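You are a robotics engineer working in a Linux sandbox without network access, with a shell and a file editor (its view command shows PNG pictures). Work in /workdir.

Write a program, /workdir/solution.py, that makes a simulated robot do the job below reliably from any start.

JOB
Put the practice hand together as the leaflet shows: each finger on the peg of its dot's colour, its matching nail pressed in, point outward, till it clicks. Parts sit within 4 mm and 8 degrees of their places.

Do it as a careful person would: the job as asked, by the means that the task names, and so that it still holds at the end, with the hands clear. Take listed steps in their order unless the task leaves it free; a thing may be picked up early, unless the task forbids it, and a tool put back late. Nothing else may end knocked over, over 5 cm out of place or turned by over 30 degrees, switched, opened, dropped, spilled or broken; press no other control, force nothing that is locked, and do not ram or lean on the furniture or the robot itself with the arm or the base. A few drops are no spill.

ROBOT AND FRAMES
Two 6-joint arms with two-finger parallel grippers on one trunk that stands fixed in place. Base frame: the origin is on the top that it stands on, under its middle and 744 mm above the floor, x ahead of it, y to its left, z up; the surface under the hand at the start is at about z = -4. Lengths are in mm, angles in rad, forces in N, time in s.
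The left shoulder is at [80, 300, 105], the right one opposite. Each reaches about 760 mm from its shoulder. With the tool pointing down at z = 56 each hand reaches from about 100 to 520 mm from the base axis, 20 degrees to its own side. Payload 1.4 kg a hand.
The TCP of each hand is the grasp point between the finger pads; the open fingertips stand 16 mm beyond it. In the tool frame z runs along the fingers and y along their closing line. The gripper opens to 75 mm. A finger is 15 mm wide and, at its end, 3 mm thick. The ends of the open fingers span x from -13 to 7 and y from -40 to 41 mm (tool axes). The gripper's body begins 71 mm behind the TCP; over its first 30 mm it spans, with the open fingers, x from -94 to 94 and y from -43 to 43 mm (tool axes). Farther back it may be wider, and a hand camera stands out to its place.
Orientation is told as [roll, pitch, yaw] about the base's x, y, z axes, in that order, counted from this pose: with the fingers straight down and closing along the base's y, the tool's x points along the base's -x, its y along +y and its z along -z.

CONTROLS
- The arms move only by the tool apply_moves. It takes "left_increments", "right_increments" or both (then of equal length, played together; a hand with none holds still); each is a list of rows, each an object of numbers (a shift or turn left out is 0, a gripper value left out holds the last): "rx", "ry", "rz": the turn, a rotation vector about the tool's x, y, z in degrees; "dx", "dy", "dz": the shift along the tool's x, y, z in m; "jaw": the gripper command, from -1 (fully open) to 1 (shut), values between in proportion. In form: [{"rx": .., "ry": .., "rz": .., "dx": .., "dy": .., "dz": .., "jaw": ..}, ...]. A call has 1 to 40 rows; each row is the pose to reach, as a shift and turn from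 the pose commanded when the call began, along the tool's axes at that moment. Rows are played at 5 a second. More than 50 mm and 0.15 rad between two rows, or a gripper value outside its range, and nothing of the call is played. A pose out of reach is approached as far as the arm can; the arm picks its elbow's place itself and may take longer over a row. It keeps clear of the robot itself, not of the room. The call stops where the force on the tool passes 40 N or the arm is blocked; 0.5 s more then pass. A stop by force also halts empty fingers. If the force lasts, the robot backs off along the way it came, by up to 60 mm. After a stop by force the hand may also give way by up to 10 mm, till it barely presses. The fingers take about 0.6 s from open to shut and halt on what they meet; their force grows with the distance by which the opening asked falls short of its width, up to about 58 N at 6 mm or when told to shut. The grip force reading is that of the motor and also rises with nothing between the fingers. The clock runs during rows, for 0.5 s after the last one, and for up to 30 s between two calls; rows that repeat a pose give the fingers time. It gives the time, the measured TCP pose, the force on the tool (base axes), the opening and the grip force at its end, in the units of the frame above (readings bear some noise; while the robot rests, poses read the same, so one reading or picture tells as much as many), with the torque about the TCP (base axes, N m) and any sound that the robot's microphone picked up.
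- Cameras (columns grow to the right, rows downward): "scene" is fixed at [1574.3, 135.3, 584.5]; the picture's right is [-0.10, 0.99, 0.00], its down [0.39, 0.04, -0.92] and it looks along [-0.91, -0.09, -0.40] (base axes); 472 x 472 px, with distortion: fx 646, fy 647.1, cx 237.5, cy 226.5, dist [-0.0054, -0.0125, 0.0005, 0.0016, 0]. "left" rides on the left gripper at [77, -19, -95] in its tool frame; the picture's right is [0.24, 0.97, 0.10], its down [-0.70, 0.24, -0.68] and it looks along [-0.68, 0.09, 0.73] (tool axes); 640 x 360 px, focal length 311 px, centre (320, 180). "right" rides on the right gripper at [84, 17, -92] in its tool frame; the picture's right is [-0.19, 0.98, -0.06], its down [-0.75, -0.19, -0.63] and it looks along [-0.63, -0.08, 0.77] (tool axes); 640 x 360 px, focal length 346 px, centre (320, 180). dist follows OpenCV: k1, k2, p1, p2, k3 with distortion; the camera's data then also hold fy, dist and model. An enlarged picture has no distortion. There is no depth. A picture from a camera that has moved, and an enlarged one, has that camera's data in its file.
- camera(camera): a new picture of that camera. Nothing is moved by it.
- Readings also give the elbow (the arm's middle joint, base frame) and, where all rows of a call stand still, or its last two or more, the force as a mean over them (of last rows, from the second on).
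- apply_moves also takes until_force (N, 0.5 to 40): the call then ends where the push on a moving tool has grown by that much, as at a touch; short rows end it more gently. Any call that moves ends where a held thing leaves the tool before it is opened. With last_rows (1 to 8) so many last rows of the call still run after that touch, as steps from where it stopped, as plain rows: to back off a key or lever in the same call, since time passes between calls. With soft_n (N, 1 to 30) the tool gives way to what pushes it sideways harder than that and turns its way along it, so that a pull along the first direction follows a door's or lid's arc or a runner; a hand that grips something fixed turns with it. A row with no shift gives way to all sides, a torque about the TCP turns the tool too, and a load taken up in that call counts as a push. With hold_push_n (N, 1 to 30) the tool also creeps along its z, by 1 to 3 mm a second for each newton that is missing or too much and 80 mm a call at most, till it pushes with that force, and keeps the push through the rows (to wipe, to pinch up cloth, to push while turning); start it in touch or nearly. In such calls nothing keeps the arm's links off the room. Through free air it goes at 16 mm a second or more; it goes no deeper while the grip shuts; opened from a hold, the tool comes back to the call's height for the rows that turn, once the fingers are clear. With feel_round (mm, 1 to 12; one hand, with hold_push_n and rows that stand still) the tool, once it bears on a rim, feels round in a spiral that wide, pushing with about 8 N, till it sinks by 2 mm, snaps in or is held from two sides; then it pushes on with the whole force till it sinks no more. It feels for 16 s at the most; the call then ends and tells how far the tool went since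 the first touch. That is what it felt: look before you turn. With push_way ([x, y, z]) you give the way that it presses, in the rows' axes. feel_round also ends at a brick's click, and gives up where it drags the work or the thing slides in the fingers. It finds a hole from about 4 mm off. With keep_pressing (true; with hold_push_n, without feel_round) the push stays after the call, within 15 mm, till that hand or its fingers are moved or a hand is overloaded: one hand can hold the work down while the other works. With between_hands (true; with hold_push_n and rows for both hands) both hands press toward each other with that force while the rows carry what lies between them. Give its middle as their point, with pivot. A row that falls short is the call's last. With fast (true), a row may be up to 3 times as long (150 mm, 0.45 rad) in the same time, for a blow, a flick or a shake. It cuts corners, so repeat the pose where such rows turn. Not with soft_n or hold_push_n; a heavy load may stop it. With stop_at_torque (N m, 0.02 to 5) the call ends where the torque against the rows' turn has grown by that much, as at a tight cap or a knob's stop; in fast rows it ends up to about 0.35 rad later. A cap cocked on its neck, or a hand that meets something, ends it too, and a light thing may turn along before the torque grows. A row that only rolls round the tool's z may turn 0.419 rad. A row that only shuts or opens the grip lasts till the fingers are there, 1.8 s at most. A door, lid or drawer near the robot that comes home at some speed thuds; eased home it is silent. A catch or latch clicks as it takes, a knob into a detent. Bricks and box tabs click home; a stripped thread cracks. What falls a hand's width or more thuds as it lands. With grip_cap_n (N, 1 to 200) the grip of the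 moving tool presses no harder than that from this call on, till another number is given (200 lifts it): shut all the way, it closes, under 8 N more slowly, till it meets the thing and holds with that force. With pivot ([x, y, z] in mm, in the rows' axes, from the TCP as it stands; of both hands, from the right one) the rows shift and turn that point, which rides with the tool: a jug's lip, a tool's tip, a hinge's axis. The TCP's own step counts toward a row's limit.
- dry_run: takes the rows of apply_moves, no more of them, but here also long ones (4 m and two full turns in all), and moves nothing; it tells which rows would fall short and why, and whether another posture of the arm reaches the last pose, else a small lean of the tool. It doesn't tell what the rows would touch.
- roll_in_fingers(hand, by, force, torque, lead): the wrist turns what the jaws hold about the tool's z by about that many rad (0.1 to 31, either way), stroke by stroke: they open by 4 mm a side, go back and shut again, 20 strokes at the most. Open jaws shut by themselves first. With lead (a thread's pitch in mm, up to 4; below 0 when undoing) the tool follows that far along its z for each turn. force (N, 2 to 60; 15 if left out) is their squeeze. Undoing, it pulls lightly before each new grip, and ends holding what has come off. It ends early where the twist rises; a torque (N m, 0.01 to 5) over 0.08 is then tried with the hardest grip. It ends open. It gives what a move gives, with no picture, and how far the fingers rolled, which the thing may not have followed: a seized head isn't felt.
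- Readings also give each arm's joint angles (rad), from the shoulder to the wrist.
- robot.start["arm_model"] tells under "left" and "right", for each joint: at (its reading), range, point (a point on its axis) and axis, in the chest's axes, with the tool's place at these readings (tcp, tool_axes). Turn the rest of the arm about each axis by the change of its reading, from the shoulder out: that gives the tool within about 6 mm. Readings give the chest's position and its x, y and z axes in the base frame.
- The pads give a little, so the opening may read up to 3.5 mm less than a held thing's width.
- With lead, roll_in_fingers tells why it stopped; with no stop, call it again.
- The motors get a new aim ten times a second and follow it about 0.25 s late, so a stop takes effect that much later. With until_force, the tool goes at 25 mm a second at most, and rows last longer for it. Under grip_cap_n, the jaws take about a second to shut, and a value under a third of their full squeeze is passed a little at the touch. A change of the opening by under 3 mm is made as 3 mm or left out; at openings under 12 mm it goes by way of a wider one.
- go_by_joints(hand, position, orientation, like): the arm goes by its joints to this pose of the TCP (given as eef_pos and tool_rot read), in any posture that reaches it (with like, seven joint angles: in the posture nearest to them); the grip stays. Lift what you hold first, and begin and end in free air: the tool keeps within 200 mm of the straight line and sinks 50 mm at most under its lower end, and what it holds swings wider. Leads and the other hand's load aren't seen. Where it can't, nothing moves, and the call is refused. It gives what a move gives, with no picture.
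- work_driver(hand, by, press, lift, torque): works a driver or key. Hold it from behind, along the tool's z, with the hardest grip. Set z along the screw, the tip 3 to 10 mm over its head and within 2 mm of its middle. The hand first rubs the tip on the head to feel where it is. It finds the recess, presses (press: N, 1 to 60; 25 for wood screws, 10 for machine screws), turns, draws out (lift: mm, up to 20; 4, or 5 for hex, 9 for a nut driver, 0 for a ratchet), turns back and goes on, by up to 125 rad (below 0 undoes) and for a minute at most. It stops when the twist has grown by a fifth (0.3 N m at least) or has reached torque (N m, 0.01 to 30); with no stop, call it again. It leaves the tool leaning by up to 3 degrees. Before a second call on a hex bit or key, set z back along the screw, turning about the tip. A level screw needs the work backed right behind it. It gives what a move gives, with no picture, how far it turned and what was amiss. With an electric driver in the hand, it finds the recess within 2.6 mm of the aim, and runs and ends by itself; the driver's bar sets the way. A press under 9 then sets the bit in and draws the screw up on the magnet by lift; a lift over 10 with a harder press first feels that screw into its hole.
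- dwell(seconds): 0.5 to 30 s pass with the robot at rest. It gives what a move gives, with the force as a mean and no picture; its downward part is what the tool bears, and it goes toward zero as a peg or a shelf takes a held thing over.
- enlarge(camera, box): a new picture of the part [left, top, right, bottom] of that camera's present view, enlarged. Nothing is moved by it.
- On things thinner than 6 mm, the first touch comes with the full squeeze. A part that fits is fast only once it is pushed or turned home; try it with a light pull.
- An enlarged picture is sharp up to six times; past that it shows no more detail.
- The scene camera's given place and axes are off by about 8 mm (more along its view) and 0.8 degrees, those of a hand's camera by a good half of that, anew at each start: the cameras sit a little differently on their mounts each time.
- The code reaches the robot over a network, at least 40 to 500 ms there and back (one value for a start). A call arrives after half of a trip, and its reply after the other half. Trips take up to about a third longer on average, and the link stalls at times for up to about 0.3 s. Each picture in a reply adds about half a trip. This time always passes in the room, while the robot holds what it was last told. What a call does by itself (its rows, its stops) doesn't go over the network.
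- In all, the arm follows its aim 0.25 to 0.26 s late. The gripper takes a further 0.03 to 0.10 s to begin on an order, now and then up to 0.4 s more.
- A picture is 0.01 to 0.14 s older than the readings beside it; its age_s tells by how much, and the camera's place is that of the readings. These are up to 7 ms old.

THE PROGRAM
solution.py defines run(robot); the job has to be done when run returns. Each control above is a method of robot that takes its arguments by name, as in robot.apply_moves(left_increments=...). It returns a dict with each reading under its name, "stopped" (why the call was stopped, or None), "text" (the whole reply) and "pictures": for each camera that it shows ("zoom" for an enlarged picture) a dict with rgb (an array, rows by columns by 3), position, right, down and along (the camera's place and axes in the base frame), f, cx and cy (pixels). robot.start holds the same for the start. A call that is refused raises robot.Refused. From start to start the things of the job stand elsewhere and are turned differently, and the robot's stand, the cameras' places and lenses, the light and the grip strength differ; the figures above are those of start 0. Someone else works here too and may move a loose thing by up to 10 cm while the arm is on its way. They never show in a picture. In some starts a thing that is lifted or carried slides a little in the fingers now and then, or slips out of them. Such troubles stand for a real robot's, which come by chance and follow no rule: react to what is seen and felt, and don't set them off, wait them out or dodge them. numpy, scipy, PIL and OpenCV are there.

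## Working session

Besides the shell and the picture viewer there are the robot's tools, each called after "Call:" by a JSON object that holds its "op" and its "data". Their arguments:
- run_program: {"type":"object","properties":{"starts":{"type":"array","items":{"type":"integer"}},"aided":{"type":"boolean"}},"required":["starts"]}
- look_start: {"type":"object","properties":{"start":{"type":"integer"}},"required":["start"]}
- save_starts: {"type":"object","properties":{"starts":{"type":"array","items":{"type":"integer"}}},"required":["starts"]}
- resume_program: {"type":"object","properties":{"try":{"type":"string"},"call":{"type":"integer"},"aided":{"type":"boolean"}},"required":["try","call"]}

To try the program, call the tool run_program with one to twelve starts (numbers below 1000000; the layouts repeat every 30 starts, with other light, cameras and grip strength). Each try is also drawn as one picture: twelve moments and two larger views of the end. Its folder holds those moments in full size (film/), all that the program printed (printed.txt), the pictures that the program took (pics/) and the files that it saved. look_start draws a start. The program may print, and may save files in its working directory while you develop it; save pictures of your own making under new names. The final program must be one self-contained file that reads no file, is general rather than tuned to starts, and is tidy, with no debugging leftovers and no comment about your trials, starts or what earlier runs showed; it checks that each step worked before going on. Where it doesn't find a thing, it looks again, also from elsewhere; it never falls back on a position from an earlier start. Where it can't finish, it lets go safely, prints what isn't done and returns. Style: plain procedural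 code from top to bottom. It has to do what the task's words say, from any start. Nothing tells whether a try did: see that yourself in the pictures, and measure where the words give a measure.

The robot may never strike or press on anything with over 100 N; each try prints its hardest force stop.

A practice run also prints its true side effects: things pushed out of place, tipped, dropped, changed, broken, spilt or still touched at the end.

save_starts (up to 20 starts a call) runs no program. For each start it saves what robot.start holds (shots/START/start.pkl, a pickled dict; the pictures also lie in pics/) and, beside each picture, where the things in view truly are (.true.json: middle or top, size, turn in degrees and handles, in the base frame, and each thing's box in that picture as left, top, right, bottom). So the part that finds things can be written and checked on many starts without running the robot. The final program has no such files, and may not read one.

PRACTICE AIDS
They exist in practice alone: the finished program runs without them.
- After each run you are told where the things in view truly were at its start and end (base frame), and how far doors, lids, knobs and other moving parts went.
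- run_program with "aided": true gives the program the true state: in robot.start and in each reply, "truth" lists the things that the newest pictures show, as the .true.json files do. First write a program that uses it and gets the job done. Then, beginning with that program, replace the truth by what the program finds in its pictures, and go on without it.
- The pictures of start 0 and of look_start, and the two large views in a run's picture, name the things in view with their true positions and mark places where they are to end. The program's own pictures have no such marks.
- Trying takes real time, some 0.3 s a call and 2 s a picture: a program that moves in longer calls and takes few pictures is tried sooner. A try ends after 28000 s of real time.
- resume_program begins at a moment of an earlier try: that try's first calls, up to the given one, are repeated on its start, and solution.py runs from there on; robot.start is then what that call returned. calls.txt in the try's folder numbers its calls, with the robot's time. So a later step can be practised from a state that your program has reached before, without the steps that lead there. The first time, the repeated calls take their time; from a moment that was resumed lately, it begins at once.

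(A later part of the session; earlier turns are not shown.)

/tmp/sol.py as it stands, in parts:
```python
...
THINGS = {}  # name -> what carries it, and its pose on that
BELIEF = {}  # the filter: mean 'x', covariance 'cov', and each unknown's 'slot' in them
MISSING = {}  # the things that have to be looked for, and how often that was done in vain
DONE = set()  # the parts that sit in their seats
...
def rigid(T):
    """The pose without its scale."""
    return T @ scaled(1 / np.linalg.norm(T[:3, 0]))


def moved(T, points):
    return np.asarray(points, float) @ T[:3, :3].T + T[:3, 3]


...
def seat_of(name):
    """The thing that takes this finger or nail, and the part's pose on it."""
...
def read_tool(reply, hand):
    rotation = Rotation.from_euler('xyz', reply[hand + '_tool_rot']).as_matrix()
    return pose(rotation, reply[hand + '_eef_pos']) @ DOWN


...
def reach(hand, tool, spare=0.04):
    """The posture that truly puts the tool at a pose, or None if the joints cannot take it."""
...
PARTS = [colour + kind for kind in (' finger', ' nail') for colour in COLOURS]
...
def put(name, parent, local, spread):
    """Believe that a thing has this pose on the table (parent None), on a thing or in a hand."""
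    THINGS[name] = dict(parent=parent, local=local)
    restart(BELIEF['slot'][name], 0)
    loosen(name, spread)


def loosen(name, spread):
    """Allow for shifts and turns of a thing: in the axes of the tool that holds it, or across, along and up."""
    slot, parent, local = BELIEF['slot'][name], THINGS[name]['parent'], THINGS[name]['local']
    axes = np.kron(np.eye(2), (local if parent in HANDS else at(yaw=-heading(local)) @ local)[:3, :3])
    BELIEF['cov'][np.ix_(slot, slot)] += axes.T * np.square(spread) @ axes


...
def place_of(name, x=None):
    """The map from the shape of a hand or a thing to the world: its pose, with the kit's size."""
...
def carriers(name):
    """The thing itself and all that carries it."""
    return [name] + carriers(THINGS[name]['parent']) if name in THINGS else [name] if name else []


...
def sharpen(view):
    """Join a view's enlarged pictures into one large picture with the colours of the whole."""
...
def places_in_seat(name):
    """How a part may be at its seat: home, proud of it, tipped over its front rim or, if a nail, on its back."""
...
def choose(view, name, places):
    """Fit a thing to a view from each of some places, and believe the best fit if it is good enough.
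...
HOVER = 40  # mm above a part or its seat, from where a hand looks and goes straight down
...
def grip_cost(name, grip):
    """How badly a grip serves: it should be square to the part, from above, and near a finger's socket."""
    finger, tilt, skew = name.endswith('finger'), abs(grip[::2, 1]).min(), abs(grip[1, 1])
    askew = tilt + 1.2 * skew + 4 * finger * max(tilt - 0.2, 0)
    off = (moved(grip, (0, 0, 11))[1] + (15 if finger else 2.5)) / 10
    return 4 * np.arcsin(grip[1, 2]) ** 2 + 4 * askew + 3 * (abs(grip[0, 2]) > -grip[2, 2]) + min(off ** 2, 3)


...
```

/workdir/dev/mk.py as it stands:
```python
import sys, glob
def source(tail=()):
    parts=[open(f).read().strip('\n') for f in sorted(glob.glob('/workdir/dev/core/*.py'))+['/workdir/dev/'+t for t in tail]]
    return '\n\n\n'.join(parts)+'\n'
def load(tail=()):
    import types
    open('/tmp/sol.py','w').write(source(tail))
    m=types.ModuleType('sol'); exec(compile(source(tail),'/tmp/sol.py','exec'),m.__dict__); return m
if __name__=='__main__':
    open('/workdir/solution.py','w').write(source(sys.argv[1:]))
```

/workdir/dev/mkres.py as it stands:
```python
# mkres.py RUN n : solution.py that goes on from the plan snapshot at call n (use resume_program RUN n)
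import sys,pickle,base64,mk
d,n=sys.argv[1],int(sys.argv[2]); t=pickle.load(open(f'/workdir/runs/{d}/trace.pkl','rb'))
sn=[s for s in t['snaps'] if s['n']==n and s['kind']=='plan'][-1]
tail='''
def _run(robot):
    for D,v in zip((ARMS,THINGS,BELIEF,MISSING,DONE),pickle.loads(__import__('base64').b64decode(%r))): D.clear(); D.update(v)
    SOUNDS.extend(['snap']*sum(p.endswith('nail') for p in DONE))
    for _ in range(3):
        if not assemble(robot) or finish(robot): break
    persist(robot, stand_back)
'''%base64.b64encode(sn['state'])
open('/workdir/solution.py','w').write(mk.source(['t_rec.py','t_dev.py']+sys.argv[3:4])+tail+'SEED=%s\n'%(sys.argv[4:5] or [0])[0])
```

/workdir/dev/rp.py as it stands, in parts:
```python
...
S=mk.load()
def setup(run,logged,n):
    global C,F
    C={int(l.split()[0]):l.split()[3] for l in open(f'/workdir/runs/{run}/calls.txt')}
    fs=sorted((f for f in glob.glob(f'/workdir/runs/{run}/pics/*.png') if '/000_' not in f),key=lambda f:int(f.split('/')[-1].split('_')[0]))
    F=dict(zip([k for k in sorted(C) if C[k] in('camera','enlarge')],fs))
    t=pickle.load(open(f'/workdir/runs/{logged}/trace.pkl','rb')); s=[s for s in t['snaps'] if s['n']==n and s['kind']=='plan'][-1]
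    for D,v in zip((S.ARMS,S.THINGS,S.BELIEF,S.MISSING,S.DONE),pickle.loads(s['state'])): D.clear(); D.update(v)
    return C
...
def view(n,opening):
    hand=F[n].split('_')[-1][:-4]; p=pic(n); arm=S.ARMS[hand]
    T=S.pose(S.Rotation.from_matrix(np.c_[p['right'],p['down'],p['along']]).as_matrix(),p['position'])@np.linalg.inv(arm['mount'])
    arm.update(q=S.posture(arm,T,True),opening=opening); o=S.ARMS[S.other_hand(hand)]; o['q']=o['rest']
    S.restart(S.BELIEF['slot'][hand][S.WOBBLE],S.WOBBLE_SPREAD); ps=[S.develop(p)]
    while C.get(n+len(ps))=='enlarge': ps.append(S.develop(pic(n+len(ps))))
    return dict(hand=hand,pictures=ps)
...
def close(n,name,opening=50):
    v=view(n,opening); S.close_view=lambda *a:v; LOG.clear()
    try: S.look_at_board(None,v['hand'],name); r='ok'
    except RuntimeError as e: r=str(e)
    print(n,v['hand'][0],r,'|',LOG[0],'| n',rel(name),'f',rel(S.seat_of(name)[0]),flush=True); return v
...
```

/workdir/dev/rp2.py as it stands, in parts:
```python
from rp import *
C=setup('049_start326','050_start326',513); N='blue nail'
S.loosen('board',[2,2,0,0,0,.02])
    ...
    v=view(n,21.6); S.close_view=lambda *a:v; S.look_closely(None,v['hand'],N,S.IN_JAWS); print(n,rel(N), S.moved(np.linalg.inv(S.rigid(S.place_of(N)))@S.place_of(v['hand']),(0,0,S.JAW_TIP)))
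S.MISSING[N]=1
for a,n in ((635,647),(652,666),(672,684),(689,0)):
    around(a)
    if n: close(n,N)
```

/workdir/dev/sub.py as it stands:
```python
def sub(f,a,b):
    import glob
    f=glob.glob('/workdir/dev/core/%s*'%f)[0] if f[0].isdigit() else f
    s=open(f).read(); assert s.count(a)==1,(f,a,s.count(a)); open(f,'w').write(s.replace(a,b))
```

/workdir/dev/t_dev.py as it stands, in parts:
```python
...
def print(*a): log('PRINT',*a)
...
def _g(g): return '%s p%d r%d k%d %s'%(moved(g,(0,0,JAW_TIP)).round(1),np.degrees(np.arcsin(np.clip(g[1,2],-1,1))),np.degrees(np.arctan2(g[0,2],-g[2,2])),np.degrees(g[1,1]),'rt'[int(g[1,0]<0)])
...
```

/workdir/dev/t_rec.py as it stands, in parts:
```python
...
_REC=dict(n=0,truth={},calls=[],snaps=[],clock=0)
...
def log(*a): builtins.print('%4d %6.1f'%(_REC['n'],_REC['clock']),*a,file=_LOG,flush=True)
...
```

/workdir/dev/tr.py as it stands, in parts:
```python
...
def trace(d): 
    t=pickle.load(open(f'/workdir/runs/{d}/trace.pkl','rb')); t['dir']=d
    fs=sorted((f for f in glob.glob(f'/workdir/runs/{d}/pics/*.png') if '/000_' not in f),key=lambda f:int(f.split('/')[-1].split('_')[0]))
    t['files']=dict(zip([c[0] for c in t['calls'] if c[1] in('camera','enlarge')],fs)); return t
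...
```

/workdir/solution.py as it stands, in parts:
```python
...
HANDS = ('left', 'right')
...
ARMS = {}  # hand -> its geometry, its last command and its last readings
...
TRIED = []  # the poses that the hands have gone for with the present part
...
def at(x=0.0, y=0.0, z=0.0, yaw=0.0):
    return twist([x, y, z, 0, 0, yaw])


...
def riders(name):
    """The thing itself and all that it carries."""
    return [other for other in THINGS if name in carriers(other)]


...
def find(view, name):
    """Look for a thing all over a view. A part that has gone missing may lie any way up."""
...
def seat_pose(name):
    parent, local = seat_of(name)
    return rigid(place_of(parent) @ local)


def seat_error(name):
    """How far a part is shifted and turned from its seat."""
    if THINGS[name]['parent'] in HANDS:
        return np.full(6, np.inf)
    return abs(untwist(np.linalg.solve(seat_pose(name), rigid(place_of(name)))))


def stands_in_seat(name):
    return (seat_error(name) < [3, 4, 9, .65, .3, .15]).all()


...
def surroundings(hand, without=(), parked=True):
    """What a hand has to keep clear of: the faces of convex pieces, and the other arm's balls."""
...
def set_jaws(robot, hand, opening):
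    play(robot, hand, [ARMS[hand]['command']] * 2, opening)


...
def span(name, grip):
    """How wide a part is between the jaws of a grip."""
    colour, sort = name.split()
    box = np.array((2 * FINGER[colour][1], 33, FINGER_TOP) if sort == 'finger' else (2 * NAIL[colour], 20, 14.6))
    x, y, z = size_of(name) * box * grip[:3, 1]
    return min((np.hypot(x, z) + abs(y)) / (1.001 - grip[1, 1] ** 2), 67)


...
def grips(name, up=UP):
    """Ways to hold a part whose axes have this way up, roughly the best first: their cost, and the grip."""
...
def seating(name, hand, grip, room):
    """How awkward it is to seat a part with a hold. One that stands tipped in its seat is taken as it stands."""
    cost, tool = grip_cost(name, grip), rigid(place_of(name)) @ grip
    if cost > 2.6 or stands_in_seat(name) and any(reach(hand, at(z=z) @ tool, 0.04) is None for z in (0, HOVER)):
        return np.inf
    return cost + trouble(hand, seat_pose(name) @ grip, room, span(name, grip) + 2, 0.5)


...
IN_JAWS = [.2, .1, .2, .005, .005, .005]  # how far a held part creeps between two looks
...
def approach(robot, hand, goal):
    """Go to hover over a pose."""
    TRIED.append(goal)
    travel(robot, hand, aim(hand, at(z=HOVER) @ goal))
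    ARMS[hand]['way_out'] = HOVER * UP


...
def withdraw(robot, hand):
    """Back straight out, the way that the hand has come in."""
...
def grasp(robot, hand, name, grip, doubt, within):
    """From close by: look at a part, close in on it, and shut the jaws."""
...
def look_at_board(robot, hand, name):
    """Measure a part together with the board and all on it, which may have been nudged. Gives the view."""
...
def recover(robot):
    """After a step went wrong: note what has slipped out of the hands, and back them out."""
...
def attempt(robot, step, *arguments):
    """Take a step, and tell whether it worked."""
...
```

```bash
cd /workdir/dev && cat > gm.py <<'E'
# how the hand moves as the jaws shut on a nail (pick or push_home)
import mk,glob,pickle,numpy as np,sys
np.set_printoptions(precision=1,suppress=True,linewidth=200); S=mk.load(); R={}
for d in sorted(glob.glob('/workdir/runs/0[345]*/trace.pkl')):
    if d.split('/')[-2][:3]<sys.argv[1]: continue
    t=pickle.load(open(d,'rb')); C={c[0]:c for c in t['calls']}; P=[s for s in t['snaps'] if s['kind']=='plan']
    for s,e in zip(P,P[1:]):
        if s['args'][0] not in('push_home','pick') or 'nail' not in s['args'][1]: continue
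        k,name,h,g=s['args']; T=pickle.loads(s['state'])[1][name]
        if k=='pick' and (T['parent']!='holder' or T['local'][2,3]<11): continue
        for n in range(s['n']+3,e['n']+1):
            rows=C[n][2].get(h+'_increments')
            if rows and rows[-1].get('jaw')==1 and C[n-1][3][h+'_grip_width']>16:
                a,b=C[n-1][3],C[n][3]; dz=S.moved(S.read_tool(b,h)-S.read_tool(a,h),(0,0,16)); w=b[h+'_grip_width']
                R.setdefault(k,[]).append((w,dz[2]))
                if k=='push_home' or w<9: print(d.split('/')[-2],n,k,name[:2],h[0],'tip',S.moved(g,(0,0,16.3)),'p%d'%np.degrees(np.arcsin(g[1,2])),'rt'[int(g[1,0]<0)],'w',w,'d',dz)
                break
for k,v in R.items(): v=np.array(v); print(k,len(v),'missed',(v[:,0]<9).sum(),'dz',np.percentile(v[:,1],[10,50,90]))
E
python3 gm.py 036 | tail -70; grep -n "def seat_grips" -A22 core/60_plan.py | head -60; grep -n "^def " core/60_plan.py core/50_room.py
```

```text
036_start191 648 push_home pu l tip [ 0.  -2.5  6. ] p0 t w 12.1 d [-0.   0.2 -0.1]
036_start193 525 push_home bl r tip [ 0.  -2.7  7. ] p-8 t w 13.7 d [-0.1 -0.3 -0.9]
036_start198 595 push_home pu l tip [ 0.  -2.3  5.6] p0 t w 11.0 d [ 0.2  0.3 -0.9]
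036_start198 721 push_home re r tip [ 0.  -2.3  6.8] p16 t w 14.7 d [0.  0.1 0.1]
036_start198 766 push_home re l tip [ 0.3 -2.8  5.1] p-16 t w 0.0 d [-1.   0.2  4.1]
036_start198 796 push_home re l tip [ 0.4 -2.1  4.9] p8 r w 14.7 d [-0.6 -0.9  0.3]
036_start201 789 push_home re l tip [ 0.  -2.4  6.4] p-8 r w 14.8 d [ 0.1  0.2 -0.1]
037_start203 595 push_home pu l tip [ 0.  -2.4  5.9] p0 t w 11.3 d [ 0.3  0.5 -0.7]
037_start206 470 push_home bl l tip [ 0.  -2.4  5.7] p0 t w 0.0 d [-0.5 -0.3  0.4]
037_start206 502 push_home bl r tip [-0.5 -2.4  4.3] p0 r w 0.0 d [ 0.3 -0.6  3.2]
037_start206 532 push_home bl l tip [ 0.  -2.5  7.2] p24 t w 12.3 d [ 0.3 -0.  -0.1]
037_start208 579 push_home pu l tip [ 0.  -2.5  6.2] p0 r w 12.2 d [-0.3 -0.1 -0.1]
037_start209 534 push_home re l tip [ 0.  -2.4  6.9] p-16 r w 15.0 d [ 0.  -0.6  0.8]
037_start212 545 push_home bl r tip [ 0.  -2.4  6.8] p8 r w 13.1 d [-0.1  0.8 -0.3]
037_start212 662 push_home pu l tip [ 0.  -2.5  6.1] p0 t w 11.8 d [ 0.1  0.2 -0.5]
037_start216 509 push_home bl r tip [ 0.  -2.2  6.2] p8 r w 12.2 d [-0.3  0.6 -0.9]
037_start216 620 push_home pu r tip [ 0.  -2.2  6.2] p8 r w 10.7 d [-0.1  0.1  0.1]
040_start221 630 push_home pu l tip [ 0.  -2.5  6. ] p0 t w 11.7 d [-0.2  0.3 -0.4]
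040_start228 599 push_home pu l tip [ 0.  -2.3  5.6] p0 t w 10.9 d [-0.3 -0.1 -0.3]
040_start231 481 push_home bl l tip [ 0.  -2.4  6.4] p-8 r w 11.8 d [ 0.8  0.3 -0.6]
040_start231 642 push_home re l tip [ 0.  -2.4  6.4] p-8 r w 0.0 d [-0.6 -2.4  3.2]
040_start231 673 push_home re r tip [ 0.  -2.4  6.3] p-8 t w 14.8 d [ 0.4 -0.2 -1.4]
041_start224 62 push_home re l tip [ 0.  -2.7  7.2] p-8 t w 0.0 d [-0.4 -0.7  2.8]
041_start224 181 push_home re l tip [ 0.  -2.7  7.7] p-16 r w 0.0 d [-1.   1.5  2.4]
041_start224 249 push_home re r tip [ 0.  -3.   8.4] p32 t w 17.4 d [0.1 0.4 0.1]
042_start224 16 push_home re r tip [ 0.  -2.7  6.6] p0 t w 17.4 d [ 0.4 -0.3 -1.2]
042_start224 74 push_home re l tip [ 0.5 -2.7  5.1] p0 r w 0.0 d [ 1.4 -2.6  6.4]
042_start224 474 push_home re l tip [ 0.  -2.7  6.6] p0 t w 17.3 d [ 0.3 -0.2  0.8]
046_start220 343 push_home bl l tip [-0.4 -2.8  5.5] p-8 t w 0.0 d [ 2.  -1.7 10.5]
047_start232 1529 push_home re l tip [ 0.  -2.5  6.8] p-16 t w 15.1 d [-0.6 -1.4  0.1]
047_start235 1470 push_home pu l tip [ 0.  -2.3  5.6] p0 t w 11.0 d [ 0.4 -0.1 -0.2]
050_start323 572 push_home pu l tip [ 0.  -2.4  5.9] p0 t w 11.5 d [ 0.3  0.1 -0.8]
050_start326 530 push_home bl l tip [ 0.  -2.4  5.8] p0 t w 12.5 d [ 0.2  0.1 -0.7]
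050_start330 556 push_home te l tip [ 0.  -2.4  6.8] p-16 r w 0.0 d [0.4 0.5 3.1]
050_start330 589 push_home te r tip [ 0.5 -2.4  4.3] p0 t w 13.3 d [0.1 0.2 0.5]
pick 218 missed 0 dz [-0.7 -0.1  0.2]
push_home 35 missed 9 dz [-0.9 -0.1  3.2]
core/60_plan.py:9:def span(name, grip):
core/60_plan.py:17:def grip_cost(name, grip):
core/60_plan.py:25:def grips(name, up=UP):
core/60_plan.py:50:def tries(tool):
core/60_plan.py:55:def trouble(hand, tool, room, opening, spare):
core/60_plan.py:68:def seating(name, hand, grip, room):
core/60_plan.py:76:def seatings(name):
core/60_plan.py:89:def catches(name):
core/60_plan.py:99:def side_by_side(name, hand, grip, catch, spare=2.5):
core/60_plan.py:106:def room_around(name, hand):
core/60_plan.py:111:def best_pick(name):
core/60_plan.py:129:def shoves(name, room):
core/60_plan.py:142:def rake(name, hand):
core/60_plan.py:163:def free_spot(name, lie, holds):
core/60_plan.py:180:def meeting_costs(giver, q, grip, catch, rooms):
core/60_plan.py:198:def meeting(giver, grip, catch):
core/50_room.py:9:def jaw_points(opening):
core/50_room.py:19:def corners_of(name):
core/50_room.py:24:def skin_of(name):
core/50_room.py:28:def seat_pose(name):
core/50_room.py:33:def seat_error(name):
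core/50_room.py:40:def stands_in_seat(name):
core/50_room.py:44:def sits_home(name):
core/50_room.py:48:def middle_of(name):
core/50_room.py:52:def centre_of(name):
core/50_room.py:56:def held_by(hand):
core/50_room.py:60:def hand_balls(hand, opening):
core/50_room.py:67:def present_balls(hand):
core/50_room.py:76:def placed(T, balls):
core/50_room.py:80:def apart(balls, others):
core/50_room.py:84:def arm_balls(hand, q, balls, first=2):
core/50_room.py:91:def surroundings(hand, without=(), parked=True):
core/50_room.py:111:def gap(room, balls):
core/50_room.py:118:def clearance(hand, q, room, balls):
core/50_room.py:122:def beyond_work(balls):
core/50_room.py:129:def between(hand, a, b, length=34.0, angle=0.125):
core/50_room.py:136:def route(hand, goal):
core/50_room.py:163:def best_posture(hand, costs, *arguments):
```

```bash
cd /workdir/dev && sed -n 1,128p core/60_plan.py; sed -n 28,47p core/50_room.py
```

```text
# ---------------------------------------------------------------- choosing grips
# A grip is the tool's pose on a part; a hold is a hand with a grip.

HOVER = 40  # mm above a part or its seat, from where a hand looks and goes straight down
STAND_OFF = 80  # mm from a part in the other hand, from where a hand goes straight in
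PITCHES = np.r_[np.arange(-5, 6) * 0.14, np.outer((-1, 1), (0.77, 0.83, 0.87, 0.91, 0.95)).ravel()]


def span(name, grip):
    """How wide a part is between the jaws of a grip."""
    colour, sort = name.split()
    box = np.array((2 * FINGER[colour][1], 33, FINGER_TOP) if sort == 'finger' else (2 * NAIL[colour], 20, 14.6))
    x, y, z = size_of(name) * box * grip[:3, 1]
    return min((np.hypot(x, z) + abs(y)) / (1.001 - grip[1, 1] ** 2), 67)


def grip_cost(name, grip):
    """How badly a grip serves: it should be square to the part, from above, and near a finger's socket."""
    finger, tilt, skew = name.endswith('finger'), abs(grip[::2, 1]).min(), abs(grip[1, 1])
    askew = tilt + 1.2 * skew + 4 * finger * max(tilt - 0.2, 0)
    off = (moved(grip, (0, 0, 11))[1] + (15 if finger else 2.5)) / 10
    return 4 * np.arcsin(grip[1, 2]) ** 2 + 4 * askew + 3 * (abs(grip[0, 2]) > -grip[2, 2]) + min(off ** 2, 3)


def grips(name, up=UP):
    """Ways to hold a part whose axes have this way up, roughly the best first: their cost, and the grip."""
    colour, sort = name.split()
    size, face = size_of(name), turn(1, np.round(np.arctan2(up[0], up[2] + 0.2) / (np.pi / 2)) * np.pi / 2)
    if sort == 'finger':
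        places = [(-14, 10.5), (-22, 10), (3, 10.5), (8, 10.5), (28 - FINGER[colour][0], 7)]
        skews, sides, sole = np.arange(-2, 3) * 0.26, np.arange(-2, 3) * 0.18, 1.5
    else:
        places, skews, sides, sole = [(-2.5, 7.3), (-15.5, 6.8)], (-0.3, 0, 0.3), np.arange(-4, 5) * 0.18, 0.6
    tools, floor = np.eye(4)[None], (skin_of(name) @ up).min() * size + sole
    for choices in ([at(0, y * size, z * size) @ face for y, z in places], [turn(2, angle) for angle in skews],
                    [turn(1, angle) for angle in sides], [turn(0, angle) for angle in PITCHES],
                    [at(yaw=way * np.pi / 2) @ DOWN @ at(z=-JAW_TIP) for way in (-1, 1)]):
        tools = (tools[:, None] @ np.array(choices)).reshape(-1, 4, 4)
    for tool in sorted(tools, key=lambda tool: grip_cost(name, tool)):
        shut, wide = (moved(tool, jaw_cuts(opening)[:, 0]) for opening in (15, span(name, tool) + 8))
        bite = ((moved(tool, (0, 0, JAW_TIP)) - shut) @ face[:3, 2]).max(1).min()
        wanted = 7.5 if sort == 'finger' else 4 if abs(face[0, 2]) > 0.5 else max(0.8 + 3 * abs(tool[1, 2]), 1.2)
        sink, fall = -tool[:3, 2] @ face[:3, 2], max(-tool[:3, 2] @ up, 0.1)
        depth = min((wanted - bite) / sink, ((wide @ up).min() - floor) / fall, 6)
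        least = -1.7 if sort == 'finger' else -0.6 if up[2] > 0.9 else -2
        if fall > 0.4 and bite + depth * sink > least and moved(tool, (0, 0, JAW_TIP + depth))[1] < 8.5:
            yield grip_cost(name, tool), tool @ at(z=depth)


def tries(tool):
    """How often a hand has gone for this pose before. A similar one counts half."""
    return sum((abs(tool - other) < k * np.array([1, 1, 1, 60])).all() for other in TRIED for k in (0.05, 0.4)) / 2


def trouble(hand, tool, room, opening, spare):
    """How awkward it is to come straight down to a pose: 0 if not at all, inf if it cannot be done."""
    q = reach(hand, tool, 0.06)
    high = None if q is None else reach(hand, at(z=HOVER) @ tool, 0.04)
    if high is None:
        return np.inf
    balls = hand_balls(hand, opening)
    free = min(clearance(hand, q, room, balls), clearance(hand, high, room, balls) - 3)
    slack = abs(q[:, None] - ARMS[hand]['range']).min()
    tight = np.inf if free < -1 else max(spare - free, 0) + 3 * max(-free, 0)
    return tight + 4 * max(0.2 - slack, 0) + 0.7 * tries(tool)


def seating(name, hand, grip, room):
    """How awkward it is to seat a part with a hold. One that stands tipped in its seat is taken as it stands."""
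    cost, tool = grip_cost(name, grip), rigid(place_of(name)) @ grip
    if cost > 2.6 or stands_in_seat(name) and any(reach(hand, at(z=z) @ tool, 0.04) is None for z in (0, HOVER)):
        return np.inf
    return cost + trouble(hand, seat_pose(name) @ grip, room, span(name, grip) + 2, 0.5)


def seatings(name):
    """The three best holds for seating a part, and the cost above which it pays to change to them."""
    rooms, best = {hand: surroundings(hand, riders(name)) for hand in HANDS}, [(np.inf,)] * 3
    for cost, grip in grips(name):
        if cost > min(best[-1][0], 2.6):
            break
        best += [(seating(name, hand, grip, rooms[hand]), hand, grip) for hand in HANDS]
        best = sorted(best, key=lambda option: option[0])[:3]
    if best[0][0] == np.inf:
        raise RuntimeError("no hand can reach the %s's seat" % name)
    return [option[1:] for option in best if option[0] < np.inf], best[0][0] + (1 if name.endswith('finger') else 2)


def catches(name):
    """The grips by which a hand takes a part from the other: from above, or a pinch of a nail's point."""
    square = [grip for cost, grip in itertools.takewhile(lambda option: option[0] < 3.4, grips(name))
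              if abs(grip[0, 1]) > 0.999 and abs(grip[1, 2]) < 0.45 and (cost < 1 or name.endswith('finger'))]
    if name.endswith('finger'):
        return square
    point = at(0, -12.5 * size_of(name), 6.8 * size_of(name)) @ turn(0, np.pi / 2)
    return [at(y=2) @ grip for grip in square] + [point @ DOWN @ at(z=-JAW_TIP, yaw=yaw) for yaw in (0, np.pi)]


def side_by_side(name, hand, grip, catch, spare=2.5):
    """Is there room on a part for one hand with a grip and the other with a catch?"""
    hands = ((hand, grip), (other_hand(hand), catch))
    return apart(*(placed(tool, np.vstack([hand_balls(owner, span(name, tool) + more) for more in (-4, 2, 8)]))
                   for owner, tool in hands)) > spare


def room_around(name, hand):
    """What a hand has to keep clear of when it goes for a loose part."""
    return surroundings(hand, riders(name) + ['holder'] * (THINGS[name]['parent'] == 'holder'))


def best_pick(name):
    """The hold by which to pick a part up, with a view to what has to follow, or None."""
    here, detour, offers = rigid(place_of(name)), seatings(name)[1], catches(name)
    rooms, best, least = {hand: room_around(name, hand) for hand in HANDS}, None, np.inf
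    for cost, grip in grips(name, here[2, :3]):
        if cost + min(cost, detour) > least or best and cost > best[0] + 1.5:
            break
        for hand in HANDS:
            total = cost + trouble(hand, here @ grip, rooms[hand], span(name, grip) + 8, 2.5)
            if total < least:
                total += min(seating(name, hand, grip, rooms[hand]), detour)
            if total < least and here[2, 2] < 0.9:
                total += 0 if any(side_by_side(name, hand, grip, catch) for catch in offers) else 3
            if total < least:
                best, least = (cost, hand, grip), total
    return best and best[1:]


def seat_pose(name):
    parent, local = seat_of(name)
    return rigid(place_of(parent) @ local)


def seat_error(name):
    """How far a part is shifted and turned from its seat."""
    if THINGS[name]['parent'] in HANDS:
        return np.full(6, np.inf)
    return abs(untwist(np.linalg.solve(seat_pose(name), rigid(place_of(name)))))


def stands_in_seat(name):
    return (seat_error(name) < [3, 4, 9, .65, .3, .15]).all()


def sits_home(name):
    return (seat_error(name) < [2.5, 2.5, 2.2, .1, .1, .1]).all()
```

```bash
cd /workdir/dev && python3 - <<'E'
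from sub import sub
sub('70','''def look_for(robot, name):''','''def allow_swing(name):
    """A touch at a nail that stands on its finger may have swung both to the side."""
    for finger in set(carriers(name)[1:]) & set(PARTS):
        loosen(finger, [0, 0, 0, 0, 0, .03])
        loosen(name, [.6, 0, 0, 0, 0, .02])


def look_for(robot, name):''')
sub('70','''    if count == 0:
        BELIEF['unseen'][:] = 1
''','''    if count == 0:
        BELIEF['unseen'][:] = 1
        allow_swing(name)
''')
sub('80','''.get(THINGS[other]['parent'], play_in_seat))
''','''.get(THINGS[other]['parent'], play_in_seat))
    allow_swing(name)
''')
sub('45','''    """Look for a thing all over a view. A part that has gone missing may lie any way up."""
    if name in MISSING:
''','''    """Look for a fitted part in its seat, and for other things all over a view. A missing part may lie any way up."""
    if name in DONE:
        return choose(view, name, places_in_seat(name)[:1])
    if name in MISSING:
''')
E
python3 rp1.py; python3 rp2.py; grep -n "find(" core/*.py
cat > rp3.py <<'E'
from rp import *
C=setup('049_start326','050_start326',513); N='blue nail'
S.loosen('board',[2,2,0,0,0,.02])
for c in S.COLOURS: S.loosen(c+' finger',[.5,.5,.1,0,.02,.03])
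S.put(N,*S.seat_of(N),[.7,.7,1,.02,.03,.03])
for n in (608,613,647,666,684,735,752,769,786,805,864,881,888,913,917,951,983,1000,1019,1037,1056,1074,1093,1110,1129,1151,1172,1189):
    if n in(913,983): S.put(N,*S.seat_of(N),[.7,.7,1,.02,.03,.03])
    close(n,N); S.MISSING.clear()
E
python3 rp3.py | cut -c1-190
```

```text
608 r ok | bln:98 bob:99 tef:100 blf:100 yef:95 puf:98 ten:100 | n [-0.2  0.2  1.2  0.3 -0.1 -0.9] f [ 0.3  0.1  0.5 -0.2 -0.7 -0.7]
613 r ok | bln:95 bob:100 tef:99 blf:98 puf:88 ten:76 | n [-0.4  0.2  1.3 -0.   0.7 -1. ] f [ 0.3  0.3  0.5 -0.3  0.1 -0.5]
647 l ok | bln:98 bob:98 tef:96 blf:99 yef:83 puf:94 ref:84 ten:93 | n [-0.6  0.2  1.2  0.1  1.1 -0. ] f [ 0.4  0.2  0.6 -0.3 -0.4 -2.9]
666 r ok | bln:96 bob:99 tef:100 blf:100 puf:90 ten:95 | n [-0.7  0.2  1.3  0.1  1.6  0.3] f [ 0.3  0.4  0.5 -0.3  0.3 -2.9]
983 r ok | bln:94 bob:100 tef:99 blf:100 yef:92 puf:97 ten:85 | n [-0.1  0.1  0.4 -0.   0.6 -3.2] f [ 0.4  0.4  0.6 -0.3  0.6  2.1]
1000 l ok | bln:95 bob:99 tef:100 blf:99 yef:96 puf:97 ref:86 ten:98 | n [-0.1 -0.   0.1  0.1  0.7 -4. ] f [ 0.3  0.3  0.6 -0.3  0.1  2.6]
608 r ok | bln:98 bob:99 tef:100 blf:100 yef:95 puf:98 ten:100 | n [-0.2  0.2  1.2  0.3 -0.1 -0.9] f [ 0.3  0.1  0.5 -0.2 -0.7 -0.7]
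613 r ok | bln:95 bob:100 tef:99 blf:98 puf:88 ten:76 | n [-0.4  0.2  1.3 -0.   0.7 -1. ] f [ 0.3  0.3  0.5 -0.3  0.1 -0.5]
616 [-0.6  0.2  1.3 -0.2  1.1 -0.8] [-1.6 -2.4 38.6]
621 [-0.6  0.2  1.4 -0.2  1.4 -0.8] [-1.3 -2.4 21.5]
635 around 8 [] n [-4.3  1.8  1.8 16.6  9.4  1.2] f [ 0.1  0.2  0.5 -0.3  0.6 -0.6]
647 l the blue nail is not where it was | bln:47 bob:99 tef:96 blf:99 yef:83 puf:94 ref:80 ten:93 | n [-2.4  1.7  1.8 16.5 10.7  2.7] f [ 0.1  0.2  0.5 -0.3 -0.4 -2.3]
652 around 9 [] n [-0.5 -0.1  0.8 -0.  -0.4 -0.2] f [ 0.1  0.4  0.5 -0.3 -0.5 -2.7]
666 r ok | bln:96 bob:99 tef:100 blf:98 puf:91 ten:93 | n [-0.5  0.   1.4  0.   0.2  0. ] f [ 0.1  0.5  0.5 -0.3  0.3 -2.7]
672 around 11 [] n [-0.5 -0.1  1.2 -0.3  0.3  0.1] f [ 0.1  0.5  0.5 -0.2  0.1 -2.8]
684 l ok | bln:98 bob:98 tef:91 blf:99 yef:87 puf:94 ref:79 ten:93 | n [-0.6 -0.1  1.2  0.1  0.4  0.2] f [ 0.1  0.5  0.5 -0.2 -0.  -2.8]
689 around 13 [] n [-0.6 -0.1  1.2  0.1  0.4  0.2] f [-0.   0.5  0.5 -0.2 -0.  -2.8]
core/45_search.py:286:def find(view, name):
core/70_look.py:76:                or (name in MISSING or name not in DONE) and find(view, name)):
608 r ok | bln:98 bob:99 tef:100 blf:100 yef:95 puf:98 ten:100 | n [-0.2  0.2  1.2  0.3 -0.1 -0.9] f [ 0.3  0.1  0.5 -0.2 -0.7 -0.7]
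613 r ok | bln:95 bob:100 tef:99 blf:98 puf:88 ten:76 | n [-0.4  0.2  1.3 -0.   0.7 -1. ] f [ 0.3  0.3  0.5 -0.3  0.1 -0.5]
647 l ok | bln:98 bob:98 tef:96 blf:99 yef:83 puf:94 ref:84 ten:93 | n [-0.6  0.2  1.2  0.1  1.1 -0. ] f [ 0.4  0.2  0.6 -0.3 -0.4 -2.9]
666 r ok | bln:96 bob:99 tef:100 blf:100 puf:90 ten:95 | n [-0.7  0.2  1.3  0.1  1.6  0.3] f [ 0.3  0.4  0.5 -0.3  0.3 -2.9]
684 l ok | bln:96 bob:98 tef:91 blf:99 yef:88 puf:94 ref:81 ten:93 | n [-0.7  0.1  1.2  0.2  1.7  0.3] f [ 0.3  0.3  0.5 -0.3 -0.4 -3. ]
735 l ok | bln:97 bob:99 tef:98 blf:99 yef:96 puf:98 ref:90 ten:96 | n [-0.4  0.1  1.2  0.2  1.9 -2.6] f [ 0.3  0.2  0.6 -0.3 -0.4 -3.2]
752 l ok | bln:94 bob:99 tef:100 blf:100 yef:96 puf:97 ref:86 ten:95 | n [-0.3  0.1  1.2  0.3  1.9 -3.3] f [ 0.3  0.2  0.6 -0.3 -0.4 -3. ]
769 l ok | bln:99 bob:99 tef:100 blf:99 yef:100 puf:97 ten:96 | n [-0.3  0.1  1.3  0.3  1.8 -3.4] f [ 0.3  0.2  0.6 -0.3 -0.6 -3. ]
786 l ok | bln:92 bob:91 tef:80 blf:98 yef:83 puf:79 ref:69 ten:96 | n [-0.2  0.1  1.3  0.2  1.8 -3.4] f [ 0.2  0.1  0.5 -0.3 -0.8 -3. ]
805 r ok | bln:94 bob:99 tef:100 blf:98 puf:94 ten:92 | n [-0.4  0.1  1.3  0.2  2.1 -3.3] f [ 0.2  0.4  0.5 -0.3 -0.2 -2.8]
864 l the blue nail is not where it was | bln:56 bob:87 tef:95 blf:94 yef:80 puf:88 ref:77 ten:90 | n [-0.4  0.1  1.3  0.2  2.1 -3.4] f [ 0.1  0.4  0.5 -0.3 -0.4 -0.2]
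881 l ok | bln:93 bob:91 tef:62 blf:100 yef:92 puf:63 ref:85 ten:98 | n [-0.   0.1  1.2  0.2  2.2  3. ] f [ 0.   0.1  0.4 -0.2 -0.2  0. ]
888 r ok | bln:97 bob:100 tef:100 blf:96 puf:79 ten:91 | n [-0.4  0.   1.3  0.1  2.6  4.5] f [-0.   0.2  0.4 -0.3  0.3  0.3]
913 r ok | bln:95 bob:100 tef:100 blf:90 puf:85 ten:93 | n [-0.2  0.2  0.8 -0.5  1.1  0.2] f [-0.1  0.3  0.4 -0.3  1.6  2.1]
917 r ok | bln:94 bob:99 tef:100 blf:100 yef:96 puf:100 ten:84 | n [-0.2  0.3  1.  -0.4  1.3 -0.2] f [-0.1  0.4  0.4 -0.4  1.8  2.2]
951 l ok | bln:98 bob:99 tef:100 blf:99 yef:99 puf:96 ten:100 | n [-0.6  0.3  1.1 -0.1  1.3 -1.6] f [-0.1  0.4  0.5 -0.4  1.2 -1.1]
983 r ok | bln:93 bob:100 tef:99 blf:99 yef:92 puf:96 ten:89 | n [-0.3 -0.   0.3  0.1  0.4 -3.8] f [-0.   0.4  0.6 -0.4  1.7  2.8]
1000 l ok | bln:95 bob:99 tef:100 blf:99 yef:96 puf:97 ref:85 ten:98 | n [-0.3 -0.1  0.   0.3  0.3 -4.3] f [ 0.   0.3  0.5 -0.4  1.2  2.8]
1019 r ok | bln:97 bob:100 tef:100 blf:98 puf:77 ten:94 | n [-0.4 -0.1 -0.   0.2  0.7 -4.3] f [-0.   0.4  0.5 -0.4  1.3  3. ]
1037 l ok | bln:96 bob:96 tef:97 blf:98 yef:83 puf:93 ref:70 ten:96 | n [-0.4 -0.1 -0.   0.3  0.8 -4.5] f [ 0.   0.3  0.5 -0.3  1.   2.9]
1056 r ok | bln:93 bob:100 tef:100 blf:100 puf:93 ten:96 | n [-0.4 -0.1  0.   0.2  1.  -4.4] f [ 0.   0.5  0.5 -0.3  1.   3. ]
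1074 l ok | bln:97 bob:99 tef:100 blf:100 yef:96 puf:98 ref:89 ten:93 | n [-0.3 -0.1  0.   0.2  1.1 -4.5] f [ 0.   0.3  0.5 -0.3  0.6  2.8]
1093 r ok | bln:100 bob:100 tef:98 blf:100 yef:93 puf:95 ten:92 | n [-0.2 -0.1  0.   0.3  1.1 -4.5] f [ 0.   0.3  0.5 -0.3  0.7  3. ]
1110 l ok | bln:100 bob:99 tef:99 blf:99 yef:99 puf:97 ref:100 ten:100 | n [-0.3 -0.1  0.   0.3  1.1 -4.5] f [ 0.   0.3  0.5 -0.3  0.6  2.9]
1129 r ok | bln:100 bob:100 tef:98 blf:100 yef:92 puf:97 ten:100 | n [-0.2 -0.1  0.1  0.3  1.2 -4.5] f [ 0.   0.3  0.5 -0.3  0.7  3. ]
1151 r ok | bln:96 bob:100 tef:99 blf:100 puf:78 ten:96 | n [-0.4 -0.1  0.1  0.3  1.5 -4.3] f [-0.   0.5  0.5 -0.3  1.   3.1]
1172 r the blue finger is not where it was | bln:98 bob:90 tef:98 blf:67 yef:100 puf:90 ref:85 ten:94 | n [-0.3 -0.1  0.1  0.2  1.5 -4.6] f [-0.1  0.4  0.5 -0.3  1.1  2.9]
1189 l ok | bln:97 bob:99 tef:100 blf:99 yef:95 puf:98 ref:87 ten:95 | n [-0.3 -0.1  0.1  0.3  1.6 -4.7] f [ 0.   0.2  0.5 -0.3  0.7  2.9]
```

```bash
cd /workdir/dev && sed -i 's/^S.MISSING\[N\]=1/S.MISSING[N]=1; S.allow_swing(N); LOG.clear()/; s/    around(a)/    LOG.clear(); around(a); print(LOG[:12] if a==635 else "")/' rp2.py && python3 rp2.py | sed -n 5,8p | cut -c1-200; python3 - <<'E'
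from rp import *
import rp
setup('049_start326','050_start326',513); v=S.sharpen(view(635,75)); cv2.imwrite('/workdir/pics/m.png',cv2.resize(v['pictures'][0]['rgb'][...,::-1],(800,450),interpolation=cv2.INTER_AREA))
E
```

```text
635 around 9 [] n [-0.3  0.   0.6 -0.  -0.2 -0.1] f [ 0.1  0.4  0.6 -0.3  0.2 -2.9]
['lel:93', 'bob:98', '', '', 'lel:74', 'tef:99', 'blf:100', 'yef:99', 'puf:99', 'ref:99', 'ten:97', '']
647 l ok | bln:97 bob:99 tef:96 blf:99 yef:83 puf:94 ref:81 ten:92 | n [-0.6 -0.   1.3  0.3 -0.1  0.3] f [ 0.2  0.3  0.6 -0.3 -0.2 -2.8]
652 around 9 [] n [-0.5 -0.   1.3  0.4 -0.   0.2] f [ 0.1  0.4  0.5 -0.3 -0.3 -2.9]
```

View /workdir/pics/m.png

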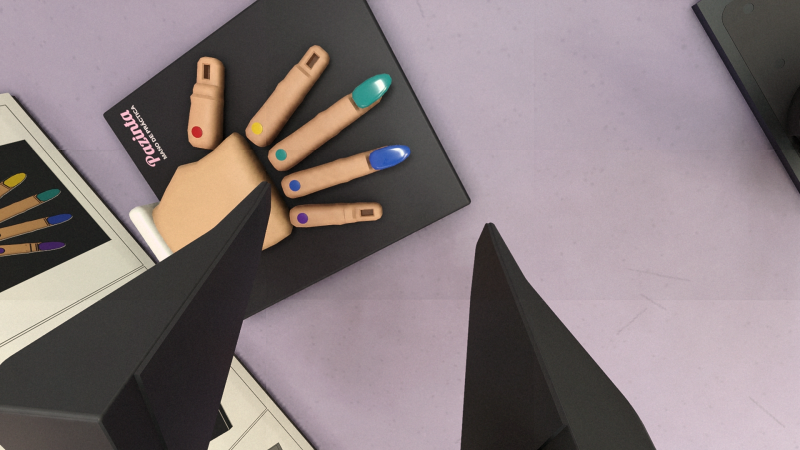

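```bash
cd /workdir/dev
cat > t_regrip.py <<'E'
_REC['limit']=2000
def assemble(robot):
    name=next(p for p in PARTS if p not in DONE); G=[]
    for c,g in grips(name):
        if c>0.5: break
        if abs(g[0,1])>.999 and abs(g[1,2])<.3 and not .1<abs(g[1,2])<.2:
            G+=[(h,g) for h in HANDS if seating(name,h,g,surroundings(h,riders(name)))<2]
    log('OPTIONS',len(G)); G.sort(key=lambda o:(o[0],o[1][1,0]<0))
    for rep in range(2):
      for h,g in G[:8]:
        for depth in (0,1.0)[::1-2*rep]:
            TRIED.clear(); grip=at(z=-depth)@g; ok=0
            try:
                recover(robot); set_jaws(robot,h,50); approach(robot,h,seat_pose(name)@grip); look_at_board(robot,h,name)
                set_jaws(robot,h,span(name,grip)+8); z=seat_error(name)[2]
                try: grasp(robot,h,name,grip,IN_JAWS,(0.8,0.8,0.6)); ok=1
                except RuntimeError as e:
                    if 'missed' not in str(e): raise
                a,b=_REC['calls'][-2][3],_REC['calls'][-1][3]
                log('GRIP',h[0],_g(g),'depth',depth,'ok',ok,'w',ARMS[h]['opening'],'d',moved(read_tool(b,h)-read_tool(a,h),(0,0,16)).round(1),'proud %.1f'%z)
                set_jaws(robot,h,24); MISSING.pop(name,None); put(name,*seat_of(name),[.7,.7,1,.02,.03,.05]); withdraw(robot,h)
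            except RuntimeError as e:
                log('GRIP fail',e)
                for _ in range(3):
                    if MISSING: attempt(robot,look_for,list(MISSING)[0])
                if not stands_in_seat(name): return False
    return False
E
python3 mkres.py 050_start330 538 t_regrip.py && python3 -m py_compile ../solution.py && echo ok
```

```text
ok
```

Call:
{"op": "resume_program", "data": {"try": "050_start330", "call": 538, "aided": true}}

```text
start 330: the program ran to its end; ended at 904 s after 85 calls; force stops 0; side effects: none; picture: runs/051_start330/film.png
truly, at the start (base frame, mm): practice hand board middle [409.0, 93.0, 21.0], turned 30.0 degrees; practice thumb middle [602.0, -81.0, 5.0], turned 118.0 degrees; practice index finger middle [396.0, -149.0, 5.0], turned 17.0 degrees; practice middle finger middle [763.0, -98.0, 5.0], turned 114.0 degrees; practice ring finger middle [588.0, -211.0, 5.0], turned -71.0 degrees; practice little finger middle [715.0, -202.0, 5.0], turned 18.0 degrees; red false nail middle [174.0, -19.0, 13.0], turned 173.0 degrees; yellow false nail middle [165.0, -87.0, 13.0], turned 173.0 degrees; teal false nail middle [182.0, 48.0, 13.0], turned 173.0 degrees; blue false nail middle [126.0, -48.0, 13.0], turned 173.0 degrees; purple false nail middle [134.0, 20.0, 13.0], turned 173.0 degrees; leaflet middle [444.0, -374.0, 123.0], turned 175.0 degrees; nail holder middle [151.0, -21.0, 4.0], turned 173.0 degrees
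truly, at the end (base frame, mm): practice hand board middle [409.0, 93.0, 21.0], turned 30.0 degrees; practice thumb middle [446.0, 141.0, 17.0], turned 82.0 degrees; practice index finger middle [451.0, 80.0, 17.0], turned 49.0 degrees; practice middle finger middle [432.0, 55.0, 17.0], turned 35.0 degrees; practice ring finger middle [401.0, 45.0, 17.0], turned 21.0 degrees; practice little finger middle [369.0, 48.0, 17.0], turned 5.0 degrees; red false nail middle [174.0, -20.0, 13.0], turned 174.0 degrees; yellow false nail middle [166.0, -88.0, 13.0], turned 173.0 degrees; teal false nail middle [456.0, 21.0, 20.0], turned 33.0 degrees; blue false nail middle [126.0, -49.0, 13.0], turned 173.0 degrees; purple false nail middle [135.0, 19.0, 13.0], turned 173.0 degrees; leaflet middle [444.0, -374.0, 123.0], turned 175.0 degrees
5 done 85 calls 98 s
```

```bash
cd /workdir && grep -h -E "GRIP|OPTIONS|CRASH" runs/051_*/log.txt | cut -c13-150 | tr -s ' '; cd dev && python3 mkres.py 050_start326 513 t_regrip.py
```

```text
OPTIONS 1
GRIP l [ 0. -2.4 6.8] p-16 r0 k0 r depth 0 ok 1 w 13.3 d [-0. -0.2 0.1] proud 1.0
GRIP l [ 0. -2.4 6.8] p-16 r0 k0 r depth 1.0 ok 1 w 13.3 d [ 1.1 -0.4 -0.1] proud 0.7
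GRIP l [ 0. -2.4 6.8] p-16 r0 k0 r depth 1.0 ok 1 w 13.3 d [-0.3 -0.2 -0. ] proud 0.7
GRIP l [ 0. -2.4 6.8] p-16 r0 k0 r depth 0 ok 1 w 13.0 d [-0.1 0. -0.5] proud 0.8
```

Call:
{"op": "resume_program", "data": {"try": "050_start326", "call": 513, "aided": true}}

```text
start 326: the program ran to its end; ended at 931 s after 225 calls; force stops 0; side effects: none; picture: runs/052_start326/film.png
truly, at the start (base frame, mm): practice hand board middle [379.0, 101.0, 20.0], turned -97.0 degrees; practice thumb middle [330.0, 319.0, 4.0], turned 173.0 degrees; practice index finger middle [358.0, 389.0, 4.0], turned 96.0 degrees; practice middle finger middle [152.0, 107.0, 4.0], turned 10.0 degrees; practice ring finger middle [422.0, 339.0, 4.0], turned -104.0 degrees; practice little finger middle [444.0, 275.0, 4.0], turned 96.0 degrees; red false nail middle [368.0, -113.0, 12.0], turned -121.0 degrees; yellow false nail middle [427.0, -148.0, 12.0], turned -121.0 degrees; teal false nail middle [310.0, -78.0, 12.0], turned -121.0 degrees; blue false nail middle [375.0, -169.0, 12.0], turned -121.0 degrees; purple false nail middle [316.0, -134.0, 12.0], turned -121.0 degrees; nail holder middle [361.0, -134.0, 4.0], turned -121.0 degrees; leaflet middle [635.0, 153.0, 138.0], turned -90.0 degrees
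truly, at the end (base frame, mm): practice hand board middle [379.0, 101.0, 20.0], turned -97.0 degrees; practice thumb middle [395.0, 42.0, 16.0], turned -45.0 degrees; practice index finger middle [343.0, 75.0, 16.0], turned -78.0 degrees; practice middle finger middle [336.0, 106.0, 16.0], turned -93.0 degrees; practice ring finger middle [346.0, 135.0, 16.0], turned -105.0 degrees; practice little finger middle [367.0, 159.0, 16.0], turned -123.0 degrees; red false nail middle [368.0, -114.0, 12.0], turned -121.0 degrees; yellow false nail middle [426.0, -149.0, 12.0], turned -121.0 degrees; teal false nail middle [294.0, 109.0, 18.0], turned -93.0 degrees; blue false nail middle [309.0, 145.0, 18.0], turned -106.0 degrees; purple false nail middle [315.0, -134.0, 12.0], turned -121.0 degrees; nail holder middle [360.0, -135.0, 4.0], turned -121.0 degrees
6 done 225 calls 190 s
```

```bash
cd /workdir && grep -h -E "GRIP|OPTIONS|CRASH" runs/052_*/log.txt | cut -c13-150 | tr -s ' '; cp dev/final_v13.py solution.py
```

```text
OPTIONS 3
GRIP l [ 0. -2.4 5.8] p0 r0 k0 t depth 0 ok 1 w 12.5 d [ 0. -0.1 -0.8] proud 1.3
GRIP l [ 0. -2.4 5.8] p0 r0 k0 t depth 1.0 ok 1 w 12.5 d [ 0. -0.1 -0.2] proud 1.0
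GRIP l [ 0. -2.4 6.9] p16 r0 k0 t depth 0 ok 1 w 12.2 d [ 0.1 0.2 -0.4] proud 1.1
GRIP l [ 0. -2.4 6.9] p16 r0 k0 t depth 1.0 ok 1 w 12.5 d [ 0.4 -0.4 0. ] proud 0.8
GRIP l [ 0. -2.5 6.7] p-16 r0 k0 t depth 0 ok 1 w 12.5 d [-0.5 0.6 -1.2] proud 0.8
GRIP l [ 0. -2.5 6.7] p-16 r0 k0 t depth 1.0 ok 1 w 12.5 d [ 0.2 -0.3 0.5] proud 0.9
GRIP l [ 0. -2.4 5.8] p0 r0 k0 t depth 1.0 ok 1 w 12.5 d [-0.1 0.2 -0.2] proud 0.8
GRIP l [ 0. -2.4 5.8] p0 r0 k0 t depth 0 ok 0 w 0.0 d [ 1. -0. 1.] proud 0.7
GRIP l [ 0. -2.4 6.9] p16 r0 k0 t depth 1.0 ok 1 w 12.5 d [ 0.2 -0.1 0. ] proud 0.3
GRIP l [ 0. -2.4 6.9] p16 r0 k0 t depth 0 ok 1 w 12.2 d [-0.3 -0.1 -0.2] proud 0.1
GRIP l [ 0. -2.5 6.7] p-16 r0 k0 t depth 1.0 ok 1 w 12.5 d [ 0.3 -0.8 0.5] proud 0.0
GRIP l [ 0. -2.5 6.7] p-16 r0 k0 t depth 0 ok 1 w 12.2 d [-0.3 -0.1 -0.2] proud 0.1
```

```bash
cd /workdir/dev && python3 - <<'E'
from sub import sub
sub('60','''    """How awkward it is to seat a part with a hold. One that stands tipped in its seat is taken as it stands."""
    cost, tool = grip_cost(name, grip), rigid(place_of(name)) @ grip
    if cost > 2.6 or stands_in_seat(name) and any(reach(hand, at(z=z) @ tool, 0.04) is None for z in (0, HOVER)):
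        return np.inf
''','''    """How awkward it is to seat a part with a hold. One that stands in its seat is taken squarely, as it stands."""
    cost, tool = grip_cost(name, grip), rigid(place_of(name)) @ grip
    if cost > 2.6 or stands_in_seat(name) and any(reach(hand, at(z=z) @ tool, 0.04) is None for z in (0, HOVER)):
        return np.inf
    cost += 6 * abs(grip[2, 1]) * stands_in_seat(name)
''')
sub('80','''    grasp(robot, hand, name, grip, IN_JAWS, (0.8, 0.8, 0.6))''','''    grasp(robot, hand, name, at(z=-0.7) @ grip, IN_JAWS, (0.8, 0.8, 0.6))''')
sub('80','take a fresh hold and press it in.','take a fresh, deep hold and press it in.')
E
cat > t_one.py <<'E'
def assemble(robot):
    name=next(p for p in PARTS if p not in DONE)
    for _ in range(8):
        if name not in DONE: attempt(robot,advance,name)
    return False
E
python3 mkres.py 050_start330 538 t_one.py; cd ..; grep -H "STEP push_home" runs/040_start2{21,28,31}/log.txt | cut -c1-90
```

```text
runs/040_start221/log.txt: 610  734.8 STEP push_home purple nail left [0.06 0.06 1.13 0.  
runs/040_start228/log.txt: 582  607.3 STEP push_home purple nail left [0.08 0.27 1.15 0.  
runs/040_start231/log.txt: 460  563.0 STEP push_home blue nail left [0.31 0.21 0.97 0.01 0
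runs/040_start231/log.txt: 620  775.7 STEP push_home red nail left [0.42 0.18 0.53 0.   0.
runs/040_start231/log.txt: 655  813.7 STEP push_home red nail right [0.18 0.03 1.15 0.   0
```

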